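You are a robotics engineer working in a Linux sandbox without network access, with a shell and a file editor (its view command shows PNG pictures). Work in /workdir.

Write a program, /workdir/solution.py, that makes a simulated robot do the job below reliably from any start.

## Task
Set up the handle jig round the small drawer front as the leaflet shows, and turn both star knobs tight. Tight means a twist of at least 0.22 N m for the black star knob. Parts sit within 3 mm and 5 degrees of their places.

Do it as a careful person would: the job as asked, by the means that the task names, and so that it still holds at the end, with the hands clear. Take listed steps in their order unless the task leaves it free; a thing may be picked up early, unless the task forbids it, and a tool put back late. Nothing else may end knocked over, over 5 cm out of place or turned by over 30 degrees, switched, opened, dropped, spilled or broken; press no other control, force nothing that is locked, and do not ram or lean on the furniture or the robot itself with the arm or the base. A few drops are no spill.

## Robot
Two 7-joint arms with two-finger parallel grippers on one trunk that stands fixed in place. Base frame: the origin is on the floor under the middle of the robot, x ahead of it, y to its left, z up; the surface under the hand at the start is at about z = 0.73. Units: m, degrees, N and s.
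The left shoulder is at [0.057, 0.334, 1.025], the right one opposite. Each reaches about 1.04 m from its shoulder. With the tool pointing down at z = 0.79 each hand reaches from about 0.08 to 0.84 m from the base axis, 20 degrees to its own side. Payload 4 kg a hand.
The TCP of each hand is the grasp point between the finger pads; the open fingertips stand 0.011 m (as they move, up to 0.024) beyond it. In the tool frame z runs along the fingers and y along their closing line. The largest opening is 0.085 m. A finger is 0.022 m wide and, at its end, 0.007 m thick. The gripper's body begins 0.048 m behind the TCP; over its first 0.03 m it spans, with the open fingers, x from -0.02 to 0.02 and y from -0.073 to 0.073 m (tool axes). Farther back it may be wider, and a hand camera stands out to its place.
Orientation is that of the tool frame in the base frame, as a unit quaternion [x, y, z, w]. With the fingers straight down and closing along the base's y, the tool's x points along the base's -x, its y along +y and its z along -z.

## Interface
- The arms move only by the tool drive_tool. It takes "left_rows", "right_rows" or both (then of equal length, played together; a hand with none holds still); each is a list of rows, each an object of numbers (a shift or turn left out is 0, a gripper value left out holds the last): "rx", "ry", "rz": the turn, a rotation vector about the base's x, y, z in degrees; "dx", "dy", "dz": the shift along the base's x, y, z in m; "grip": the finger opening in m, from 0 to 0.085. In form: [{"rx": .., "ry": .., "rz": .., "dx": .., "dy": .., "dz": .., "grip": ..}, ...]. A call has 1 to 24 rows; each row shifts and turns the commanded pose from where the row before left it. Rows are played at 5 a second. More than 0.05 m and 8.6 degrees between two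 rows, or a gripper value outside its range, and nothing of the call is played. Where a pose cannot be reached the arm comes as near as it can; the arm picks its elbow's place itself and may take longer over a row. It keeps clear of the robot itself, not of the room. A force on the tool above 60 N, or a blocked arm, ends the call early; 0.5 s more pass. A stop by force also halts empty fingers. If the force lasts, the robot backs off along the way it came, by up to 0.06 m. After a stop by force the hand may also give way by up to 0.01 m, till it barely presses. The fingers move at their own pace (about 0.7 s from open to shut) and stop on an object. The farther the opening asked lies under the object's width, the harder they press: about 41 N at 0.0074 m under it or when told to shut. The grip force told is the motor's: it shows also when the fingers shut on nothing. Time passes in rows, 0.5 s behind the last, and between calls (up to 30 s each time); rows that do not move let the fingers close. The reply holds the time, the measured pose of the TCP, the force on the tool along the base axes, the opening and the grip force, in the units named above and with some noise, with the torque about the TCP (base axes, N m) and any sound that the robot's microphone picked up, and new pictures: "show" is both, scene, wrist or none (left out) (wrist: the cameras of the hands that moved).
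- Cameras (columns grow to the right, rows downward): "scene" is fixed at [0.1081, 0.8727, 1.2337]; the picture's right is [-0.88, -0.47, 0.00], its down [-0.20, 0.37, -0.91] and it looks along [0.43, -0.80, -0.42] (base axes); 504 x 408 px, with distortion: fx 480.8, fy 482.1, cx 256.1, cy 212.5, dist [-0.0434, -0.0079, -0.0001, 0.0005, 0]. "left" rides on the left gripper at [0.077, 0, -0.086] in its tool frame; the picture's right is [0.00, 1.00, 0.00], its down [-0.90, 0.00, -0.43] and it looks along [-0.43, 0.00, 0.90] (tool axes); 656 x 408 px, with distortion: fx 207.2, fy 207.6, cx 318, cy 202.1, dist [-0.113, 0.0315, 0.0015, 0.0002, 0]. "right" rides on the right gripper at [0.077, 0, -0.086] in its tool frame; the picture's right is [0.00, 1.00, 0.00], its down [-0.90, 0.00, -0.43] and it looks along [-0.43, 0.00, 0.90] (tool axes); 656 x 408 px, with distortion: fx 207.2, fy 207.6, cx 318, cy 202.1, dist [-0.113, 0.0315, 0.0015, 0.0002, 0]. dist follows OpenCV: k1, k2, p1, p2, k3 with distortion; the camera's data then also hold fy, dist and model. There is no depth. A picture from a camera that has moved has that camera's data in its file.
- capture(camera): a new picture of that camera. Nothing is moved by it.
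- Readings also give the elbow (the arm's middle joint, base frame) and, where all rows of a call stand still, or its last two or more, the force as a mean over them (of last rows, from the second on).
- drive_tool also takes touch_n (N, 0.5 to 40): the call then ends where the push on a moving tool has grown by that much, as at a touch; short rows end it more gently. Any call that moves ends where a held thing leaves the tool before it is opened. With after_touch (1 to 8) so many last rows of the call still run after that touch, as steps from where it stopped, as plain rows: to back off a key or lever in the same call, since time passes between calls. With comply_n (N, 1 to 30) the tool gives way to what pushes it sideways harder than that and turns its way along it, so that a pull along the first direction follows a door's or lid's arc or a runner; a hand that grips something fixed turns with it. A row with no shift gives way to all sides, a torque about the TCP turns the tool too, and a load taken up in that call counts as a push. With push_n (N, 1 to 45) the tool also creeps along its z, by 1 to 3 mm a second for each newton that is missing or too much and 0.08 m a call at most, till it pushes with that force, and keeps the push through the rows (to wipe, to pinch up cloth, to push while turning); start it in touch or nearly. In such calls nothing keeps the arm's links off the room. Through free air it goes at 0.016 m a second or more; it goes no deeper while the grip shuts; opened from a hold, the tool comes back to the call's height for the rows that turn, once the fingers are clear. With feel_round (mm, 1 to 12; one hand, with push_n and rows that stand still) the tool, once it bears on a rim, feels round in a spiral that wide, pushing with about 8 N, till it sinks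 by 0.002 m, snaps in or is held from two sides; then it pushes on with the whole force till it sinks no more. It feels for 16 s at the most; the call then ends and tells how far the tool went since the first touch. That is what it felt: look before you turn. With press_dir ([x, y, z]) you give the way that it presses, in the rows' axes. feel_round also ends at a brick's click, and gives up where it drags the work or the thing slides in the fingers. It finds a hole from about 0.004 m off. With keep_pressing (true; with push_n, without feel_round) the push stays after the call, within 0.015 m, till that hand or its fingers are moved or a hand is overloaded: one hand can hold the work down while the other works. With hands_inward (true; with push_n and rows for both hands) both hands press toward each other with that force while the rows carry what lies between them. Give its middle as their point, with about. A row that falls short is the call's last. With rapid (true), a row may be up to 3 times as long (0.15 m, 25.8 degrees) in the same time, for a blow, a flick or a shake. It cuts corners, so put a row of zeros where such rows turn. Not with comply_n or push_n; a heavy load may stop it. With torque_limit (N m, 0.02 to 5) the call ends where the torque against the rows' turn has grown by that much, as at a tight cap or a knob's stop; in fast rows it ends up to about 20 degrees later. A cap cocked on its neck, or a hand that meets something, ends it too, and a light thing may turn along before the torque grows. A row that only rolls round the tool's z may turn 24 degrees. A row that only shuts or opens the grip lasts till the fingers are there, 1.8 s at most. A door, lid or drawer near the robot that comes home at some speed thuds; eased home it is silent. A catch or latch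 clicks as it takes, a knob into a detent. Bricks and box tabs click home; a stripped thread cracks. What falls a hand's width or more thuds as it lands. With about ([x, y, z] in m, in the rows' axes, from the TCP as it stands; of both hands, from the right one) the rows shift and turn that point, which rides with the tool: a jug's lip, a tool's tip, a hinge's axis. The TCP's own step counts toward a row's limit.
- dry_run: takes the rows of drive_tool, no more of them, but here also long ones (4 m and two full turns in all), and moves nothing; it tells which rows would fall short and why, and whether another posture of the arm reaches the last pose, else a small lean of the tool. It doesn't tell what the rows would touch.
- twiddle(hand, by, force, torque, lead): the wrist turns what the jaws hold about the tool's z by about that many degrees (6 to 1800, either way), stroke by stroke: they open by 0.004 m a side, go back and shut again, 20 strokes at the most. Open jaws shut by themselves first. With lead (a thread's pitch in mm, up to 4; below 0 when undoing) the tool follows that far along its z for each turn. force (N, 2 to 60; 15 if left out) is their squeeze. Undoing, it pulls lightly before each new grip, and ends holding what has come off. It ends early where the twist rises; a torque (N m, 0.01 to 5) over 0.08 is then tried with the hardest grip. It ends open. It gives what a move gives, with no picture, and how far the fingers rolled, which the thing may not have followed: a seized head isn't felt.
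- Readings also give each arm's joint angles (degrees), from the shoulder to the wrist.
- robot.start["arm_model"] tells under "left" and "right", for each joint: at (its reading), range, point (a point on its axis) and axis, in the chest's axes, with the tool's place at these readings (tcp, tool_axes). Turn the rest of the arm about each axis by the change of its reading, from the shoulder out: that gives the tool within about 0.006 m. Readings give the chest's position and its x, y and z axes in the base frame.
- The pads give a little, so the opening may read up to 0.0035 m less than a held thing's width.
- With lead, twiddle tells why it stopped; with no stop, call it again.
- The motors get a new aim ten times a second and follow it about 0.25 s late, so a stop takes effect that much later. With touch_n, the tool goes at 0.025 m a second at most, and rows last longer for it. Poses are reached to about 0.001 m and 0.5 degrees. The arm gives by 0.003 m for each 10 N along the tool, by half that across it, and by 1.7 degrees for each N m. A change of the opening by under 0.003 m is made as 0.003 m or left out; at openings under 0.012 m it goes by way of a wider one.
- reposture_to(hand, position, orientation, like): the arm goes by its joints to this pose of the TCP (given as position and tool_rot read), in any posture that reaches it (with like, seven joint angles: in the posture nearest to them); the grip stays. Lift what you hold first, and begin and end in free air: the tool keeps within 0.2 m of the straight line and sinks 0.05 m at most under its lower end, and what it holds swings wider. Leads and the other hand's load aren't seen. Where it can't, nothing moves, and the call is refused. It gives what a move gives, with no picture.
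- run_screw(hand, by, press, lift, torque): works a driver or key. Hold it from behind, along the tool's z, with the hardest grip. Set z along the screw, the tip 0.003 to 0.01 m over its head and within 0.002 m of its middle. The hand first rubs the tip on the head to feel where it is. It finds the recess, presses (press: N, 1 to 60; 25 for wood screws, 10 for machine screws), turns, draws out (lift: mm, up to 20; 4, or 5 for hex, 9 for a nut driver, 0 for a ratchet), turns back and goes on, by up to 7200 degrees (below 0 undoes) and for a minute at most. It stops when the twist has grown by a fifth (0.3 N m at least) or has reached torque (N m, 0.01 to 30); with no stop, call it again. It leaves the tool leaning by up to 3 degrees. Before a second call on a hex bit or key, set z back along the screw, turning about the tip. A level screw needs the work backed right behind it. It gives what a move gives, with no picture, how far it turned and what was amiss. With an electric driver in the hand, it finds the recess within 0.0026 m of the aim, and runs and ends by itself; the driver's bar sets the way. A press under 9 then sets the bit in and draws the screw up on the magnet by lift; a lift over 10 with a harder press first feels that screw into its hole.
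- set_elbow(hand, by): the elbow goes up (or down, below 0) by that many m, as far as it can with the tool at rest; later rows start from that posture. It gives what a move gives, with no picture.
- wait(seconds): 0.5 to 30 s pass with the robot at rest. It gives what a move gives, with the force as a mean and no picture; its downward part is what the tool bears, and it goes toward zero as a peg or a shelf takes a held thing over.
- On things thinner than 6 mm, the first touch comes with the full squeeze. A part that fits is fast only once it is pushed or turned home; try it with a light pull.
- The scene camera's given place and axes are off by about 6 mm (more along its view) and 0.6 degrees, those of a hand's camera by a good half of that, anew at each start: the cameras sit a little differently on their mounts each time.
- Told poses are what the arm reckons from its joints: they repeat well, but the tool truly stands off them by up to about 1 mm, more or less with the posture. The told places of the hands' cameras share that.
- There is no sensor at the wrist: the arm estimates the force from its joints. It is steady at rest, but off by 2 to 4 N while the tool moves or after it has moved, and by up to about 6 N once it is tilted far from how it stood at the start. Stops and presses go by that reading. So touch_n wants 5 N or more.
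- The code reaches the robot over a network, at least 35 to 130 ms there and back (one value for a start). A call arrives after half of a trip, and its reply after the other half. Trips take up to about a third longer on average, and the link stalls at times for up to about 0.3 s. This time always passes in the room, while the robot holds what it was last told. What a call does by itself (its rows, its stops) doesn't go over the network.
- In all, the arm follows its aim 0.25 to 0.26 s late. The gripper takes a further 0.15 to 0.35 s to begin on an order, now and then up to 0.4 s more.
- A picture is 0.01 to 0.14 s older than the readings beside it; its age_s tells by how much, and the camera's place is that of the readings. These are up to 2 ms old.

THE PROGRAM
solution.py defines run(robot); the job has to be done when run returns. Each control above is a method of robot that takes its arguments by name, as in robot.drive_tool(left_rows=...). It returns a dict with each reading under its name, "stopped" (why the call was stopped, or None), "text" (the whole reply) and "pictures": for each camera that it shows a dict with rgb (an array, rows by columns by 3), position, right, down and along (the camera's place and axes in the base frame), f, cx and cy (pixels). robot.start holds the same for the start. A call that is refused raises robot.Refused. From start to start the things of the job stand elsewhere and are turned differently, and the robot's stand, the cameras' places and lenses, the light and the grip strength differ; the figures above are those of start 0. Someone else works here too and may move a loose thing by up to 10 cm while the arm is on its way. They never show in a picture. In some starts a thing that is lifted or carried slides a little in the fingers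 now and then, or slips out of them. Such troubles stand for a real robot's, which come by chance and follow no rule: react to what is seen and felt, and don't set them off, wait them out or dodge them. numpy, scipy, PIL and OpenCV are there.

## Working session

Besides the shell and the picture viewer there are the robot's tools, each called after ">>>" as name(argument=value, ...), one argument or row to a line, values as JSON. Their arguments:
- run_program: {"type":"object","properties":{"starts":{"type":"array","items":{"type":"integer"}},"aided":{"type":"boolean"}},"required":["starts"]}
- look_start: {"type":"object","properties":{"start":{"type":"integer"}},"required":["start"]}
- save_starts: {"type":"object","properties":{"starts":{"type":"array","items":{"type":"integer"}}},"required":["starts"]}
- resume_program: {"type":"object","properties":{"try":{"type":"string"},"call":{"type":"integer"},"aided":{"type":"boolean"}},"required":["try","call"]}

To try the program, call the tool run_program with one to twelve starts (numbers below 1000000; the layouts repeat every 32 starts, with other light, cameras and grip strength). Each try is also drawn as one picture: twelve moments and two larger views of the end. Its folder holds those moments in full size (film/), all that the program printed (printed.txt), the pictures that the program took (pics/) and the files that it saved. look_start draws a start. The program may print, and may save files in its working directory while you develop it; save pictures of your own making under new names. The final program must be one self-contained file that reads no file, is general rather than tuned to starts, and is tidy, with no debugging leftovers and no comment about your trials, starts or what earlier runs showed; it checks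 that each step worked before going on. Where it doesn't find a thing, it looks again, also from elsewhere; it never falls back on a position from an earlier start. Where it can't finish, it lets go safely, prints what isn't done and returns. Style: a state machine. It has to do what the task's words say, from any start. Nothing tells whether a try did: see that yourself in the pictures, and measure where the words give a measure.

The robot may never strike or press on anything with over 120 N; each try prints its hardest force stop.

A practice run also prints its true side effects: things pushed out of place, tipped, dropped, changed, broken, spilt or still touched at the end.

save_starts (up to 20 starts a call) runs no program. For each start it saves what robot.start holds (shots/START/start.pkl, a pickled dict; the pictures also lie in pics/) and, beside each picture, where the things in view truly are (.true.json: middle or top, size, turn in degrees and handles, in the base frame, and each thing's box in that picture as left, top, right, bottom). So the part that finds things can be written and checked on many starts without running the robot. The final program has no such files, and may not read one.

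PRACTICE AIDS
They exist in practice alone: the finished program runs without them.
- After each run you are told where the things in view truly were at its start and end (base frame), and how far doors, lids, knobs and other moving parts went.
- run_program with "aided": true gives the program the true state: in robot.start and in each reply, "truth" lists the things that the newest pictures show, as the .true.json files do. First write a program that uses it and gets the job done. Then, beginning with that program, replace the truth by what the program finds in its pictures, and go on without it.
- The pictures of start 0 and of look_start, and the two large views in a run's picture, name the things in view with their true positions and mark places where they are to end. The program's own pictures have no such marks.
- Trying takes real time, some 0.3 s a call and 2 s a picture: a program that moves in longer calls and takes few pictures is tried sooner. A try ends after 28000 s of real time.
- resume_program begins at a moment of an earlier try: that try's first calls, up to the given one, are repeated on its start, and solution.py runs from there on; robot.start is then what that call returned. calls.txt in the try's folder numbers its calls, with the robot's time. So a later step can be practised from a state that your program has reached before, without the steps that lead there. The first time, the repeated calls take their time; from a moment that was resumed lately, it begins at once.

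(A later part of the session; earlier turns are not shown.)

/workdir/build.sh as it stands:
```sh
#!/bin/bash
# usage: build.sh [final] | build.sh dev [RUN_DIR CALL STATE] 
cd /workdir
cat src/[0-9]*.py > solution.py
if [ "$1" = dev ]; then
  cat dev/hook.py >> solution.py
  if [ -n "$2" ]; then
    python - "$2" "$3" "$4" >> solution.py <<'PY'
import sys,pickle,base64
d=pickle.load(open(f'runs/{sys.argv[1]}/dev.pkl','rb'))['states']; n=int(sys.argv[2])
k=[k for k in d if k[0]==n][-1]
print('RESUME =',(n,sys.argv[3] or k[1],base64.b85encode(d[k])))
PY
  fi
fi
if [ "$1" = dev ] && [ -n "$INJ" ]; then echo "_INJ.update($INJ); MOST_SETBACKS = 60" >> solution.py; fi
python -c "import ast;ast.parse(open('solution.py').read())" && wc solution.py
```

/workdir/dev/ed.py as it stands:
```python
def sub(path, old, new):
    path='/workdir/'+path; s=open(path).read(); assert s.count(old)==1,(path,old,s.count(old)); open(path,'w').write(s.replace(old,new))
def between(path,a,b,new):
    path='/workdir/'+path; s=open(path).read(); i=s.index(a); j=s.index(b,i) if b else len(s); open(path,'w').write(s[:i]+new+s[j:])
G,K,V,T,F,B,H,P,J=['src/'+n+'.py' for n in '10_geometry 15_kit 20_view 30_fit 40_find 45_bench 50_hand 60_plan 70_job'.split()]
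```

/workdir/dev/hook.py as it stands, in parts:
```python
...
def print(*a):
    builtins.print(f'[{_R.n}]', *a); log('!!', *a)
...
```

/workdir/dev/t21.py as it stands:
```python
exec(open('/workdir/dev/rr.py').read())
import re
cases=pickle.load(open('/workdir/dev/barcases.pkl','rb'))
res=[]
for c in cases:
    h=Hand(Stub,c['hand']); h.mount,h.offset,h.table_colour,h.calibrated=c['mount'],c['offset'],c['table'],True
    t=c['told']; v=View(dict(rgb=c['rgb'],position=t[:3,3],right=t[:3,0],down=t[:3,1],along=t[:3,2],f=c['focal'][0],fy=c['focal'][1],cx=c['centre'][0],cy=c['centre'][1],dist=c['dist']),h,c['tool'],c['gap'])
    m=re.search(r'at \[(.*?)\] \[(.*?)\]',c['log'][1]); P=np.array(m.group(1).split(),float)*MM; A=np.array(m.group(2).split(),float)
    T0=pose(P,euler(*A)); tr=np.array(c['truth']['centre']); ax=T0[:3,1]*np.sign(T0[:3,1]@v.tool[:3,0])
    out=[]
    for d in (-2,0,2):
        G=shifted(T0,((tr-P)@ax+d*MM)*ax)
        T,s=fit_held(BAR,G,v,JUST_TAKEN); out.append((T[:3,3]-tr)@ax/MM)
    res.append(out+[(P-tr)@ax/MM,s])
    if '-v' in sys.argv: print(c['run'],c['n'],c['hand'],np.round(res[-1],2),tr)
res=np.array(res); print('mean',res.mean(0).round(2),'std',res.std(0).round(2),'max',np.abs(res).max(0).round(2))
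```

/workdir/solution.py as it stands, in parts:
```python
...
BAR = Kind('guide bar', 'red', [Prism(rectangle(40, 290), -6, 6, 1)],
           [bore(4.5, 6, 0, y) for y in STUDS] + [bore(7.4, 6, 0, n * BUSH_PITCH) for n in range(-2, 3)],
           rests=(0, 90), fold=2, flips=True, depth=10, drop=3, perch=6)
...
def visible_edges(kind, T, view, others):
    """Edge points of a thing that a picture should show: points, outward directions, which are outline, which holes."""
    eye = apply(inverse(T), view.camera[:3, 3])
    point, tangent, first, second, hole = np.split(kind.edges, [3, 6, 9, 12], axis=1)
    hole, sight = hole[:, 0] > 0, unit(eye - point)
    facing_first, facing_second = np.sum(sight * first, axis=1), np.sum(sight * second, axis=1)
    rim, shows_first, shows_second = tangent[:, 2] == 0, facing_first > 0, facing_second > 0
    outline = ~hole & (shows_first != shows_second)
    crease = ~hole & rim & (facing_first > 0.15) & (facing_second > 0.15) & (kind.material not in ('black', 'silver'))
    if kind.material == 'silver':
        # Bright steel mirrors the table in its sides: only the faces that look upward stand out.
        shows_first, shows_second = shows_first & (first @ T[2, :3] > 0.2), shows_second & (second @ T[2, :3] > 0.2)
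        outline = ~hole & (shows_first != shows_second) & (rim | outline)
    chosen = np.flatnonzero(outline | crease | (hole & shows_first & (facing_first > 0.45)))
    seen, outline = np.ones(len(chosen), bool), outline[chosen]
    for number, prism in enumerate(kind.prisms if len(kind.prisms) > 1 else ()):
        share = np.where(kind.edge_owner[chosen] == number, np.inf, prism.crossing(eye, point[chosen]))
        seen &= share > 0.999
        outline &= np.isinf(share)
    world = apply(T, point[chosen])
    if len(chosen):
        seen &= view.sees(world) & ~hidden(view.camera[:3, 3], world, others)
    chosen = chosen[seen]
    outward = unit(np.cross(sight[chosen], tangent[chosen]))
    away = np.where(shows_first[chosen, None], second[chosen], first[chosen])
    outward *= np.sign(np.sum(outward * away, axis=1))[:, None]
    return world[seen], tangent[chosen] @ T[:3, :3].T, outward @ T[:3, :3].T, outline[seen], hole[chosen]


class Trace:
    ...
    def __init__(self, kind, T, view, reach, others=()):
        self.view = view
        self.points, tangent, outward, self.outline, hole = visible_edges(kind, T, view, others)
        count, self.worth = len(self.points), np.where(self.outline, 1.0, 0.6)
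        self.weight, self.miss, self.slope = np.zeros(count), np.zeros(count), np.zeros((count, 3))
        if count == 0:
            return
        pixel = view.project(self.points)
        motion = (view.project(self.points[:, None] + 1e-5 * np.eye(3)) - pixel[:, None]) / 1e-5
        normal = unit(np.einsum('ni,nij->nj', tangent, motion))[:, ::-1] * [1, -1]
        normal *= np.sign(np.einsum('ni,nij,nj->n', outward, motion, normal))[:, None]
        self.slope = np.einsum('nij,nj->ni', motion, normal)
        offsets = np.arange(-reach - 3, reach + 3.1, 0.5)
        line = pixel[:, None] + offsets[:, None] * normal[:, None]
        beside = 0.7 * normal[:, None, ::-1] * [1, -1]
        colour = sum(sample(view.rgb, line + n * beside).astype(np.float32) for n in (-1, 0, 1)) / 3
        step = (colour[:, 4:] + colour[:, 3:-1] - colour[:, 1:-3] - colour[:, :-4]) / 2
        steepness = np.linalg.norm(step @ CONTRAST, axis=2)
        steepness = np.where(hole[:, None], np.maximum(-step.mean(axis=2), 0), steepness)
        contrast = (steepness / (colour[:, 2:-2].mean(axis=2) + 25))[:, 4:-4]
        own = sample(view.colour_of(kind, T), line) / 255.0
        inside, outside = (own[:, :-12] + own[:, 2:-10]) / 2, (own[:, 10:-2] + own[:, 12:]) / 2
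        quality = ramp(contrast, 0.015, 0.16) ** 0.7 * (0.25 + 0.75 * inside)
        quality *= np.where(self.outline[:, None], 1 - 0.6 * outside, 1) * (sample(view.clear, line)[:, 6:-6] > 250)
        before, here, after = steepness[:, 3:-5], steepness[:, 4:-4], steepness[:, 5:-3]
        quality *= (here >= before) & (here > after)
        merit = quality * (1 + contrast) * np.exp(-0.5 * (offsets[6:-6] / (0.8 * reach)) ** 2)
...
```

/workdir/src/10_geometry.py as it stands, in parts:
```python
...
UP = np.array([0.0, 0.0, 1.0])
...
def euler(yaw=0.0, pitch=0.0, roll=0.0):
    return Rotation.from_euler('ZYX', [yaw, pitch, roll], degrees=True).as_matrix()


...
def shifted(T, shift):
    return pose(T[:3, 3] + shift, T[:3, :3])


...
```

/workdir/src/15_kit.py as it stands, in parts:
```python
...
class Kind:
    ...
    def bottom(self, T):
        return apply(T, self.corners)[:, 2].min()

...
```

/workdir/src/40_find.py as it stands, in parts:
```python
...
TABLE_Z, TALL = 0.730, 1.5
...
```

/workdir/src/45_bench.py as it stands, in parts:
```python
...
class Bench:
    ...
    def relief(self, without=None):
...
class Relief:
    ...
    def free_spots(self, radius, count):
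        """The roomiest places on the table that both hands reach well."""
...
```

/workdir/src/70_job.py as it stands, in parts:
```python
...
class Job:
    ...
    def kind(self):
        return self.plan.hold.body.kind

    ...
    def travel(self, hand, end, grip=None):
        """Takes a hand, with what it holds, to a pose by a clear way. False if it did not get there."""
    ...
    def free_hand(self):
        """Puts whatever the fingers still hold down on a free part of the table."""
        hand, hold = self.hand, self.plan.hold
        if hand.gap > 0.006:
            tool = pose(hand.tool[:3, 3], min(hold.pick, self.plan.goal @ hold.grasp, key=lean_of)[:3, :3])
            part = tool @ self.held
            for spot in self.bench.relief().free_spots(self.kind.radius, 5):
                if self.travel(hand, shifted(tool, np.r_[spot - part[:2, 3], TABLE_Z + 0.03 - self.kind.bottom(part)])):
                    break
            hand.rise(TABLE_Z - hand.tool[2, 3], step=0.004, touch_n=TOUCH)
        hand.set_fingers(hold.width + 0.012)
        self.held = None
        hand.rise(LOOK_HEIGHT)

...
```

```bash
cd /workdir; cp solution.py dev/final_v1.py; cp -r src dev/src_v1; python - <<'E'
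exec(open('dev/ed.py').read())
sub(T,"""    return world[seen], tangent[chosen] @ T[:3, :3].T, outward @ T[:3, :3].T, outline[seen], hole[chosen]
""","""    # The guide bar's wide holes show whatever lies beneath them, so their rims are outline; other holes look dark.
    outline, dark = outline[seen] | (hole[chosen] & (kind is BAR)), hole[chosen] & (kind is not BAR)
    return world[seen], tangent[chosen] @ T[:3, :3].T, outward @ T[:3, :3].T, outline, dark
""")
sub(T,"which are outline, which holes.","which are outline, which dark.")
sub(T,"self.outline, hole = visible_edges","self.outline, dark = visible_edges")
sub(T,"steepness = np.where(hole[:, None],","steepness = np.where(dark[:, None],")
E
python dev/t21.py -v
```

```text
045_start76 631 right [0.15 0.15 0.16 1.2  0.69] [ 0.722 -0.04   0.775]
045_start76 633 right [0.57 0.6  0.61 1.6  0.73] [ 0.589 -0.039  0.813]
045_start77 365 left [ 0.38  0.4   0.4  -0.7   0.69] [0.724 0.06  0.776]
045_start77 367 left [-0.09 -0.08 -0.08 -1.3   0.73] [0.59  0.059 0.814]
045_start78 475 left [-1.85 -1.84 -1.85 -2.15  0.77] [0.77  0.084 0.777]
045_start78 477 left [-1.49 -1.49 -1.48 -2.6   0.75] [0.64  0.06  0.813]
045_start79 501 right [-0.55 -0.56 -0.37 -0.    0.74] [ 0.726 -0.04   0.776]
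045_start79 503 right [-0.15 -0.1  -0.08  0.1   0.76] [ 0.589 -0.039  0.813]
045_start80 385 left [ 0.09  0.1   0.11 -1.01  0.73] [0.713 0.094 0.776]
045_start80 387 left [-0.88 -0.88 -0.87 -2.2   0.73] [0.589 0.059 0.813]
045_start81 373 left [ 0.11  0.06  0.08 -1.21  0.69] [0.725 0.06  0.776]
045_start81 375 left [ 0.5   0.51  0.52 -0.9   0.72] [0.59  0.059 0.814]
045_start82 372 left [-0.39 -0.38 -0.39 -1.5   0.69] [0.774 0.01  0.776]
045_start82 374 left [-0.88 -0.88 -0.87 -2.    0.73] [0.64  0.009 0.813]
045_start83 472 left [-0.86 -0.88 -0.86 -2.1   0.73] [0.731 0.093 0.776]
045_start83 474 left [-0.72 -0.72 -0.71 -1.8   0.73] [0.589 0.059 0.813]
045_start84 424 right [-0.04 -0.02 -0.01  0.23  0.76] [ 0.446 -0.065  0.766]
045_start84 426 right [-0.13 -0.13 -0.13  0.    0.76] [ 0.59  -0.039  0.813]
045_start85 525 right [-0.8  -0.8  -0.8   0.3   0.75] [ 0.725 -0.04   0.776]
045_start85 527 right [-0.27 -0.26 -0.27  0.9   0.78] [ 0.589 -0.042  0.813]
045_start86 489 left [ 0.49  0.47  0.49 -0.5   0.71] [0.725 0.01  0.776]
045_start86 491 left [ 0.41  0.45  0.45 -0.8   0.72] [0.59  0.009 0.813]
045_start87 256 left [-0.77 -0.78 -0.77 -1.9   0.67] [0.724 0.01  0.776]
045_start87 258 left [-0.41 -0.42 -0.41 -1.7   0.71] [0.59  0.008 0.814]
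046_start88 364 left [-1.88 -1.9  -1.85 -2.53  0.74] [0.724 0.    0.776]
046_start88 366 left [-1.74 -1.74 -1.7  -3.3   0.76] [ 0.59  -0.042  0.813]
046_start89 255 left [ 0.39  0.39  0.39 -0.8   0.66] [0.724 0.011 0.776]
046_start89 257 left [ 0.56  0.56  0.57 -0.9   0.7 ] [0.59  0.009 0.812]
046_start90 252 left [-0.48 -0.52 -0.54 -1.9   0.72] [0.725 0.061 0.776]
046_start90 254 left [-0.76 -0.76 -0.73 -2.2   0.75] [0.59  0.059 0.814]
046_start91 368 left [-0.57 -0.57 -0.56 -1.9   0.72] [0.724 0.06  0.776]
046_start91 370 left [-0.37 -0.36 -0.36 -1.7   0.73] [0.59  0.058 0.812]
046_start92 361 right [-0.44 -0.43 -0.43  0.6   0.71] [ 0.726 -0.04   0.776]
046_start92 363 right [-0.96 -0.95 -0.96  0.2   0.73] [ 0.589 -0.041  0.813]
046_start93 256 left [-0.29 -0.29 -0.28 -1.6   0.71] [0.724 0.06  0.776]
046_start93 258 left [-0.28 -0.28 -0.28 -1.6   0.72] [0.59  0.059 0.813]
046_start94 259 left [0.27 0.28 0.27 1.3  0.73] [0.724 0.06  0.776]
046_start94 261 left [0.03 0.04 0.04 1.2  0.73] [0.59  0.061 0.812]
046_start95 368 right [0.56 0.56 0.57 1.59 0.79] [ 0.725 -0.04   0.776]
046_start95 370 right [-0.09 -0.08 -0.09  1.1   0.8 ] [ 0.59  -0.042  0.813]
046_start96 366 left [0.25 0.24 0.24 1.3  0.72] [0.724 0.06  0.776]
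046_start96 368 left [0.43 0.44 0.44 1.79 0.7 ] [0.59  0.061 0.812]
046_start97 256 left [ 0.21  0.14  0.15 -1.5   0.73] [0.726 0.06  0.776]
046_start97 258 left [ 0.7   0.7   0.7  -0.8   0.73] [0.59  0.059 0.809]
046_start98 256 left [-0.36 -0.35 -0.33  0.4   0.68] [0.725 0.06  0.776]
046_start98 258 left [-1.4  -1.39 -1.39 -0.8   0.73] [0.591 0.061 0.811]
046_start99 259 left [-0.11 -0.14 -0.09 -1.37  0.72] [0.72  0.075 0.776]
046_start99 261 left [-0.39 -0.39 -0.39 -1.8   0.74] [0.59  0.06  0.813]
mean [-0.3  -0.3  -0.29 -0.73  0.73] std [0.65 0.65 0.65 1.31 0.03] max [1.88 1.9  1.85 3.3  0.8 ]
```

```bash
cd /workdir; cat > dev/t22.py <<'E'
exec(open('/workdir/dev/rr.py').read())
import re,collections
S=collections.defaultdict(list)
for f in sorted(glob.glob('/workdir/runs/04[5-9]_*/log.txt')+glob.glob('/workdir/runs/05*/log.txt')):
    if len(sys.argv)>1 and not any('/'+a+'_' in f for a in sys.argv[1:]): continue
    L=open(f).read().split('\n')
    for i,l in enumerate(L):
        if not l.startswith('== insert'): continue
        k=[x for x in L[i-4:i] if 'fit_held' in x]
        if not k: continue
        name=re.match(r'   > fit_held (.*?) -?\d',k[-1]).group(1)
        seg=[]
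        for x in L[i+1:i+14]:
            if x.startswith('=='): break
            m=re.match(r'\s+(\d+) t\d+ (\w) \d+ (\{.*?\})?\s*\[(.*?)\] \[(.*?)\]',x)
            if m: seg.append((m.group(2),m.group(3) or '',np.array(m.group(4).split(),float),np.array(m.group(5).split(),float)))
        F=[j for j,s in enumerate(seg) if 'feel' in s[1]]
        if F:
            a,b=seg[F[0]-1],seg[F[0]]; R=euler(a[3][2]); d=(b[2]-a[2])@R
            S[name].append((1,d[0],d[1],a[0]))
        else: S[name].append((0,0,0,''))
for k,v in S.items():
    F=[x for x in v if x[0]]; print(k,len(v),'felt',len(F),' '.join(f'{x[3]}({x[1]:.1f},{x[2]:.1f})' for x in F))
E
python dev/t22.py
```

```text
brass dog 97 felt 10 r(0.2,-1.6) l(-2.4,-0.4) l(-1.2,2.0) l(-4.9,-0.1) l(0.0,0.2) l(-0.1,1.4) l(-4.6,0.9) l(-0.5,0.8) l(0.9,1.0) l(0.4,0.3)
fence 24 felt 2 r(1.4,-1.3) r(-0.9,-0.2)
drawer front 24 felt 0 
spacer block 48 felt 11 r(2.9,2.2) l(2.5,0.8) l(-0.1,1.1) r(1.5,-1.2) r(-1.0,-1.7) r(0.2,0.1) r(1.9,-1.6) r(1.2,-1.1) r(1.4,-0.2) r(1.3,-1.7) r(2.6,1.2)
guide bar 24 felt 8 r(-0.7,1.1) l(0.6,1.6) l(2.2,0.4) l(2.9,0.5) l(-0.4,0.5) l(2.9,1.2) l(2.6,0.0) l(3.0,-0.2)
silver bush 48 felt 5 l(-0.1,0.0) l(3.2,1.2) l(0.9,1.1) l(2.8,-1.1) l(0.7,0.4)
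black bush 24 felt 1 r(-1.0,-0.2)
washer 48 felt 1 l(-0.5,1.5)
star knob 48 felt 0 
```

```bash
cd /workdir; python - <<'E'
exec(open('dev/ed.py').read())
sub(J,'''"""Puts whatever the fingers still hold down on a free part of the table."""''','''"""Puts whatever the fingers still hold down on a free part of the table, or else back where it was taken."""''')
sub(J,"""            for spot in self.bench.relief().free_spots(self.kind.radius, 5):
                if self.travel(hand, shifted(tool, np.r_[spot - part[:2, 3], TABLE_Z + 0.03 - self.kind.bottom(part)])):
                    break
""","""            places = [shifted(tool, np.r_[spot - part[:2, 3], TABLE_Z + 0.03 - self.kind.bottom(part)])
                      for spot in self.bench.relief().free_spots(self.kind.radius, 5)]
            for place in [*places, shifted(hold.pick, 0.03 * UP)]:
                if self.travel(hand, place):
                    break
""")
E
python - <<'E'
import glob,re,numpy as np
for f in sorted(glob.glob('/workdir/runs/04[5-6]_*/log.txt')):
    L=open(f).read().split('\n')
    for i,l in enumerate(L):
        if 'feel_round' in l:
            a,b=(np.array(re.search(r'\} \[(.*?)\]',x).group(1).split(),float) for x in (L[i-1],l))
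            k=[x for x in L[i-8:i] if 'fit_held' in x]
            if k and np.linalg.norm((a-b)[:2])>3.1 and 'bar' not in k[-1]:
                print('=====',f[14:26])
                j=max(n for n in range(i) if L[n].startswith('== grasp'))
                for x in L[j-2:i+12]:
                    if 'plan_route' not in x and not x.startswith('=='): print(x[:150])
E
```

```text
===== 045_start79/
   > refresh True 0.75 [ 721.1 -286.2  739.5] [25.6 -0.  -0. ]
   plan right spacer block cost 1.44 pick [ 719.3 -282.4  757.7] [-13.5  -6.5 -64.4] open 32/48 goal [591.4  86.  764.1] [-90.    0.1  -0. ] slot True
  478 t878 r 1  [ 718.2 -282.4  802.1] [-13.8  -6.4 -64.6] F[-2.   1.2  0.7] g48.3 E[ 412 -272 1245]  
  479 t881 r 12 {'touch_n': 7.0} [ 718.  -282.5  757.6] [-13.8  -6.4 -64.5] F[-1.7  0.  -0.2] g48.3 E[ 425 -269 1224]  
  480 t882 r 2  [ 717.9 -282.5  757.7] [-13.8  -6.4 -64.5] F[-1.7  0.  -0.2] g31.8 E[ 424 -270 1224]  
  481 t884 r 7 {'touch_n': 20} [ 717.8 -282.6  788.2] [-13.7  -6.6 -64.6] F[ 0.2  1.7 -0.5] g31.8 E[ 416 -269 1241]  
  482 t885 r 1 {'show': 'wrist'} [ 717.9 -282.6  787.7] [-13.8  -6.5 -64.6] F[ 0.1  1.7 -0.5] g31.8 E[ 415 -270 1240]  
   > fit_held spacer block 0.71 moved [ 2.  -1.5 -0.9] [0.2 0.2 0.2] at [ 722.6 -288.1  768.6] [115.6   0.    0.1]
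  483 t889 r 18  [651.8 -91.7 812.6] [   1.4   -2.9 -173.2] F[-1.7  0.5 -1.1] g31.8 E[ 365 -167 1265]  
  484 t893 r 16  [592.5  76.9 835.1] [15.4 -0.  89.9] F[-0.1  0.   0. ] g31.8 E[ 317  -91 1258]  
  485 t894 r 1 {'show': 'wrist'} [592.2  77.3 835.3] [15.4  0.  90.1] F[-0.8  0.3  0.2] g31.8 E[ 318  -93 1258]  
   > fit_held spacer block 0.58 moved [1.4 0.3 0.4] [-0.1  0.2 -0.4] at [593.1  85.  816.7] [-90.1   0.2  -0.1]
   > locate [591.4  85.6 763.9] [0.  0.  0.1]
  486 t895 r 1  [590.3  78.  831.1] [15.4  0.  90.1] F[-2.1 -0.4  0.5] g31.8 E[ 314  -88 1256]  
  487 t897 r 24 {'touch_n': 7.0} [591.5  77.5 824.7] [15.4  0.  90.1] F[-2.2 -0.8  0.5] g31.8 E[ 318  -87 1253] stopped in row 8 (right hand): the for
  488 t904 r 2 {'push_n': 12, 'feel_round': 5, 'press_dir': [0, 0, -1]} [589.3  80.4 781.4] [15.2 -0.2 90.1] F[-0.6 -0.7 -0.2] g31.8 E[ 326  -79 1234]
  489 t905 r 2  [589.3  80.4 781.4] [15.2 -0.2 90.1] F[-0.6 -0.6 -0.4] g38.8 E[ 326  -79 1234]  
  490 t907 r 4  [589.4  80.8 826.5] [15.1 -0.3 90. ] F[-2.   0.4 -0.5] g38.8 E[ 314  -87 1254]  
  491 t908 r 1 {'show': 'wrist'} [589.4  80.7 826.1] [15.2 -0.2 90.1] F[-1.9  0.4 -0.3] g38.8 E[ 314  -87 1254]  
  492 t909 r 2  [539.7  80.1 851.8] [15.2 -0.4 90. ] F[-0.3 -1.2 -0.2] g38.8 E[ 274  -90 1297]  
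  493 t910 r 1 {'show': 'wrist'} [539.7  80.6 850.8] [15.2 -0.2 90.1] F[-1.  -0.6  1. ] g38.8 E[ 274  -89 1296]  
   > measure spacer block 0.57 off [-0.3  1.2 -0.3] [0.  0.1 0.1]
   plan right guide bar cost 0.73 pick [726.3 -40.5 764.4] [ 7.5 -0.  90. ] open 40/56 goal [591.4 -39.4 779. ] [-0.   0.   0.1] slot True drop 0.0
===== 045_start86/
   > refresh True 0.51 [896.3 336.5 747.6] [-128.5    5.9    3.6]
   plan left brass dog cost 2.42 pick [887.8 334.9 776.5] [   3.6  -21.4 -175.3] open 20/36 goal [589.3 -86.  752.4] [96.8  0.  -0.1] slot True drop 0
  381 t699 l 2  [887.9 333.1 821.3] [   3.6  -21.4 -175.1] F[-0.5 -1.9  0.5] g36.0 E[ 463  279 1133]  
  382 t702 l 12 {'touch_n': 7.0} [887.6 334.2 776.8] [   3.4  -21.3 -175.2] F[-0.2 -0.5  0.5] g36.0 E[ 466  277 1116]  
  383 t704 l 2  [887.7 334.2 777.3] [   3.6  -21.4 -175.2] F[ 0.1 -0.5  1. ] g19.9 E[ 467  275 1116]  
  384 t706 l 7 {'touch_n': 20} [888.  334.3 807.6] [   3.6  -21.4 -175.2] F[-0.5  0.3 -2.4] g19.9 E[ 465  279 1129]  
  385 t707 l 1 {'show': 'wrist'} [887.7 334.5 807.5] [   3.4  -21.4 -175.2] F[-0.6 -0.1 -2.2] g19.9 E[ 465  279 1129]  
   > fit_held brass dog 0.41 moved [-0.1 -0.3  0.1] [ 0.  0. -0.] at [896.3 335.8 777.8] [-175.1    6.6   -1.6]
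  386 t712 l 23  [599.1 -31.9 830. ] [-12.6  -4.3 107.3] F[ 0.4  0.8 -2. ] g19.9 E[ 327  141 1290]  
  387 t713 l 3  [588.1 -80.8 811.4] [-15.   -2.2  96.6] F[-0.7  0.4 -2.2] g19.9 E[ 339  131 1268]  
  388 t714 l 1 {'show': 'wrist'} [587.9 -80.1 811.1] [-14.9  -2.1  96.8] F[-1.1  0.2 -2.8] g19.9 E[ 339  131 1268]  
   > fit_held brass dog 0.39 moved [-0.1 -0.3 -0.6] [0.  0.  0.1] at [588.3 -85.5 780. ] [96.9  0.  -0.3]
   > locate [589.2 -86.6 752.4] [-0.1 -0.1 -0. ]
  389 t715 l 1  [588.2 -81.3 807.8] [-14.9  -2.1  96.8] F[ 1.  -0.4 -2.1] g19.9 E[ 340  130 1267]  
  390 t717 l 15 {'touch_n': 7.0} [588.4 -82.2 800.8] [-15.2  -2.2  96.8] F[ 1.7 -1.4 -0.4] g19.9 E[ 343  129 1263] stopped in row 8 (left hand): the f
  391 t730 l 2 {'push_n': 12, 'feel_round': 5, 'press_dir': [0, 0, -1]} [589.1 -87.1 791.7] [-15.1  -2.4  96.4] F[ 1.2 -0.7 -1.2] g19.6 E[ 345  128 12
  392 t731 l 2  [589.5 -87.1 810.7] [-15.   -2.3  96.4] F[ 1.1 -1.2 -3.4] g19.6 E[ 341  129 1265]  
!! The brass dog did not go in.
  393 t732 l 1 {'show': 'wrist'} [589.4 -87.3 811.7] [-15.   -2.3  96.4] F[ 1.1 -1.3 -3.4] g19.6 E[ 341  129 1265]  
   > fit_held brass dog 0.40 moved [-0.3  0.   0.4] [0.1 0.  0. ] at [589.6 -92.7 781. ] [96.5  0.  -0.6]
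   > locate [589.1 -86.5 752.4] [-0.1 -0.1 -0. ]
  394 t733 l 1  [588.3 -81.5 809.1] [-15.3  -1.9  96.5] F[ 1.3 -1.2 -2.4] g19.6 E[ 342  135 1266]  
  395 t734 l 1 {'show': 'wrist'} [588.6 -81.2 808.8] [-15.2  -1.8  96.5] F[ 1.4 -0.8 -2.4] g19.6 E[ 342  135 1266]  
   > fit_held brass dog 0.39 moved [ 0.  -0.4 -0.4] [0.  0.1 0.1] at [588.6 -87.1 777.7] [96.6  0.1 -0. ]
   > locate [589.3 -86.7 752.4] [-0.1 -0.1 -0. ]
===== 045_start87/
   > refresh True 0.62 [659.2 210.5 746.8] [0. 0. 0.]
   plan left brass dog cost 1.58 pick [659.2 210.5 779.2] [ 0.   0.  74.5] open 20/36 goal [589.8 -84.7 752.7] [76.6  0.  -0.1] slot True drop 0.0
  160 t292 l 1  [658.7 210.8 823.5] [ 0.2  0.1 74.3] F[-0.1 -0.8  0.4] g36.4 E[ 388  265 1280]  
  161 t295 l 12 {'touch_n': 7.0} [659.4 210.6 779.2] [ 0.2  0.1 74.4] F[0.  0.3 1.6] g36.4 E[ 402  263 1260]  
  162 t296 l 2  [659.4 210.5 779. ] [ 0.2  0.1 74.4] F[-0.2  0.2  1.4] g20.0 E[ 402  263 1260]  
  163 t298 l 7 {'touch_n': 20} [659.3 210.8 810. ] [ 0.2  0.1 74.4] F[-1.1  1.1 -1.7] g20.0 E[ 391  266 1274]  
  164 t299 l 1 {'show': 'wrist'} [659.2 210.8 809.8] [ 0.2  0.1 74.4] F[-1.1  1.  -1.7] g20.0 E[ 392  266 1274]  
   > fit_held brass dog 0.59 moved [-0.9 -0.3  0.4] [ 0.  0. -0.] at [658.2 210.4 778. ] [74.4 -0.2  0.2]
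  165 t302 l 13  [591.6 -84.6 812.9] [ 0.1 -0.1 76.6] F[-0.5  0.3 -1.1] g20.0 E[ 353   98 1218]  
  166 t303 l 1 {'show': 'wrist'} [591.4 -84.3 812.7] [ 0.1 -0.1 76.6] F[ 0.   0.5 -1.3] g20.0 E[ 353   98 1218]  
   > fit_held brass dog 0.61 moved [-0.2 -0.3  0.3] [ 0.1 -0.   0. ] at [590.3 -85.  781.2] [76.6 -0.2 -0. ]
   > locate [590.  -82.6 752.6] [ 0.  -0.1 -0. ]
  167 t304 l 2  [591.3 -81.8 807.6] [ 0.1 -0.1 76.6] F[-0.2 -0.8 -0.6] g20.0 E[ 353   99 1217]  
  168 t306 l 14 {'touch_n': 7.0} [591.2 -81.6 802.9] [-0.4 -0.  76.6] F[ 0.1 -1.7 -0.2] g20.0 E[ 356  100 1217] stopped in row 7 (left hand): the forc
  169 t313 l 2 {'push_n': 12, 'feel_round': 5, 'press_dir': [0, 0, -1]} [589.3 -85.9 785.2] [-0.4 -0.9 76.5] F[-0.2 -0.2  1.6] g20.0 E[ 354   96 1213]
  170 t315 l 2  [589.6 -86.1 785.2] [-0.4 -0.9 76.5] F[ 0.2 -0.7  1.3] g26.8 E[ 354   96 1213]  
  171 t316 l 4  [589.8 -85.9 830.8] [-0.5 -1.1 76.5] F[-0.1 -2.   1.3] g26.8 E[ 348  103 1231]  
  172 t317 l 1 {'show': 'wrist'} [589.8 -85.8 830.2] [-0.4 -0.9 76.5] F[-0.1 -2.   1.1] g26.8 E[ 348  103 1231]  
  173 t318 l 2  [541.3 -74.3 855.5] [-0.5 -1.  76.5] F[ 0.5 -0.3  0.2] g26.8 E[ 313  116 1284]  
  174 t319 l 1 {'show': 'wrist'} [541.5 -74.1 855. ] [-0.4 -0.9 76.5] F[ 0.8 -0.3  0.3] g26.8 E[ 313  115 1283]  
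   > measure brass dog 0.72 off [-0.4 -0.8  0.1] [-0.5 -0.3 -1.2]
   plan right fence cost 0.22 pick [ 602.7 -259.6  776.1] [  0.    0.  -90.1] open 20/36 goal [551.4  10.7 756.2] [ 0.1 -0.1 -0. ] slot True drop 0.0
===== 046_start93/
   > refresh True 0.78 [459.7 388.4 741.5] [-0. -0. -0.]
   plan left silver bush cost 0.17 pick [459.7 388.4 767.5] [ -0.   -0.  130.9] open 20/36 goal [589.4 124.7 785.6] [-73.6  -0.1   0.1] slot True drop
  270 t487 l 1  [459.8 387.8 812.2] [ -0.2  -0.2 130.8] F[0.9 0.3 0.1] g36.9 E[ 287  335 1379]  
  271 t490 l 12 {'touch_n': 7.0} [459.4 388.  767.7] [ -0.2  -0.1 130.8] F[ 0.9  0.8 -0.5] g36.9 E[ 319  343 1355]  
  272 t491 l 2  [459.4 388.  767.8] [ -0.2  -0.1 130.8] F[ 1.   1.  -0.3] g20.4 E[ 319  343 1355]  
  273 t493 l 7 {'touch_n': 20} [460.1 388.2 798.4] [ -0.2  -0.2 130.8] F[ 1.9  0.7 -2.3] g20.4 E[ 297  339 1372]  
  274 t494 l 1 {'show': 'wrist'} [459.8 388.2 798. ] [ -0.2  -0.1 130.8] F[ 2.1  0.6 -2.2] g20.4 E[ 297  339 1372]  
   > fit_held silver bush 0.70 moved [-1.2  0.1 -0.6] [-0.1 -0.1  0. ] at [458.6 388.3 771. ] [-49.2  -0.3  -0. ]
  275 t497 l 11  [590.5 123.8 833.6] [ -0.1   0.1 106.7] F[ 0.   2.9 -1.4] g20.4 E[ 341  207 1314]  
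  276 t498 l 1 {'show': 'wrist'} [590.3 124.  833.9] [  0.1   0.1 106.6] F[ 0.6  1.8 -1.6] g20.4 E[ 339  206 1314]  
   > fit_held silver bush 0.68 moved [ 0.1  0.3 -0.6] [-0. -0. -0.] at [589.3 125.  806.3] [-73.4  -0.1  -0. ]
   > locate [589.  125.8 785.7] [-0.1 -0.1 -0.1]
  277 t499 l 1  [590.1 124.9 830.6] [  0.1   0.1 106.6] F[ 1.8  0.7 -1.5] g20.4 E[ 341  207 1312]  
  278 t501 l 11 {'touch_n': 7.0} [590.6 124.8 820.3] [  0.1   0.1 106.6] F[0.7 2.  0.2] g20.4 E[ 345  205 1308] stopped in row 8 (left hand): the forc
  279 t509 l 2 {'push_n': 12, 'feel_round': 5, 'press_dir': [0, 0, -1]} [588.5 127.5 811.4] [ -1.   -0.4 105.5] F[ 0.3  0.5 -0.9] g20.1 E[ 348  214 13
  280 t510 l 2  [588.6 127.8 811.3] [ -1.   -0.4 105.5] F[ 0.4  1.1 -1.4] g27.3 E[ 348  214 1309]  
  281 t512 l 4  [588.2 128.  855.7] [ -1.   -0.4 105.5] F[ 0.4 -0.2 -1.5] g27.3 E[ 330  220 1327]  
  282 t512 l 1 {'show': 'wrist'} [588.2 127.9 856.1] [ -1.   -0.4 105.5] F[ 0.4 -0.4 -1.6] g27.3 E[ 330  220 1327]  
  283 t514 l 2  [636.4 141.2 880.4] [ -1.   -0.2 105.5] F[ 1.5  0.9 -0.7] g27.3 E[ 356  230 1307]  
  284 t514 l 1 {'show': 'wrist'} [636.1 141.3 880.6] [ -1.   -0.4 105.5] F[ 1.6  1.  -0.4] g27.3 E[ 355  230 1307]  
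   > measure silver bush 0.83 off [-0.8  1.3 -0.5] [ 0.1  0.3 -0. ]
   plan left black bush cost 0.50 pick [575.8 403.3 767.6] [ -0.    0.  100.9] open 20/36 goal [589.1  60.6 785.8] [59.1  0.  -0.1] slot True drop 0.0
```

```bash
cd /workdir; INJ="p=0.4, kinds=['guide bar']" ./build.sh dev
```

```text
  2048  12993 106159 solution.py
```

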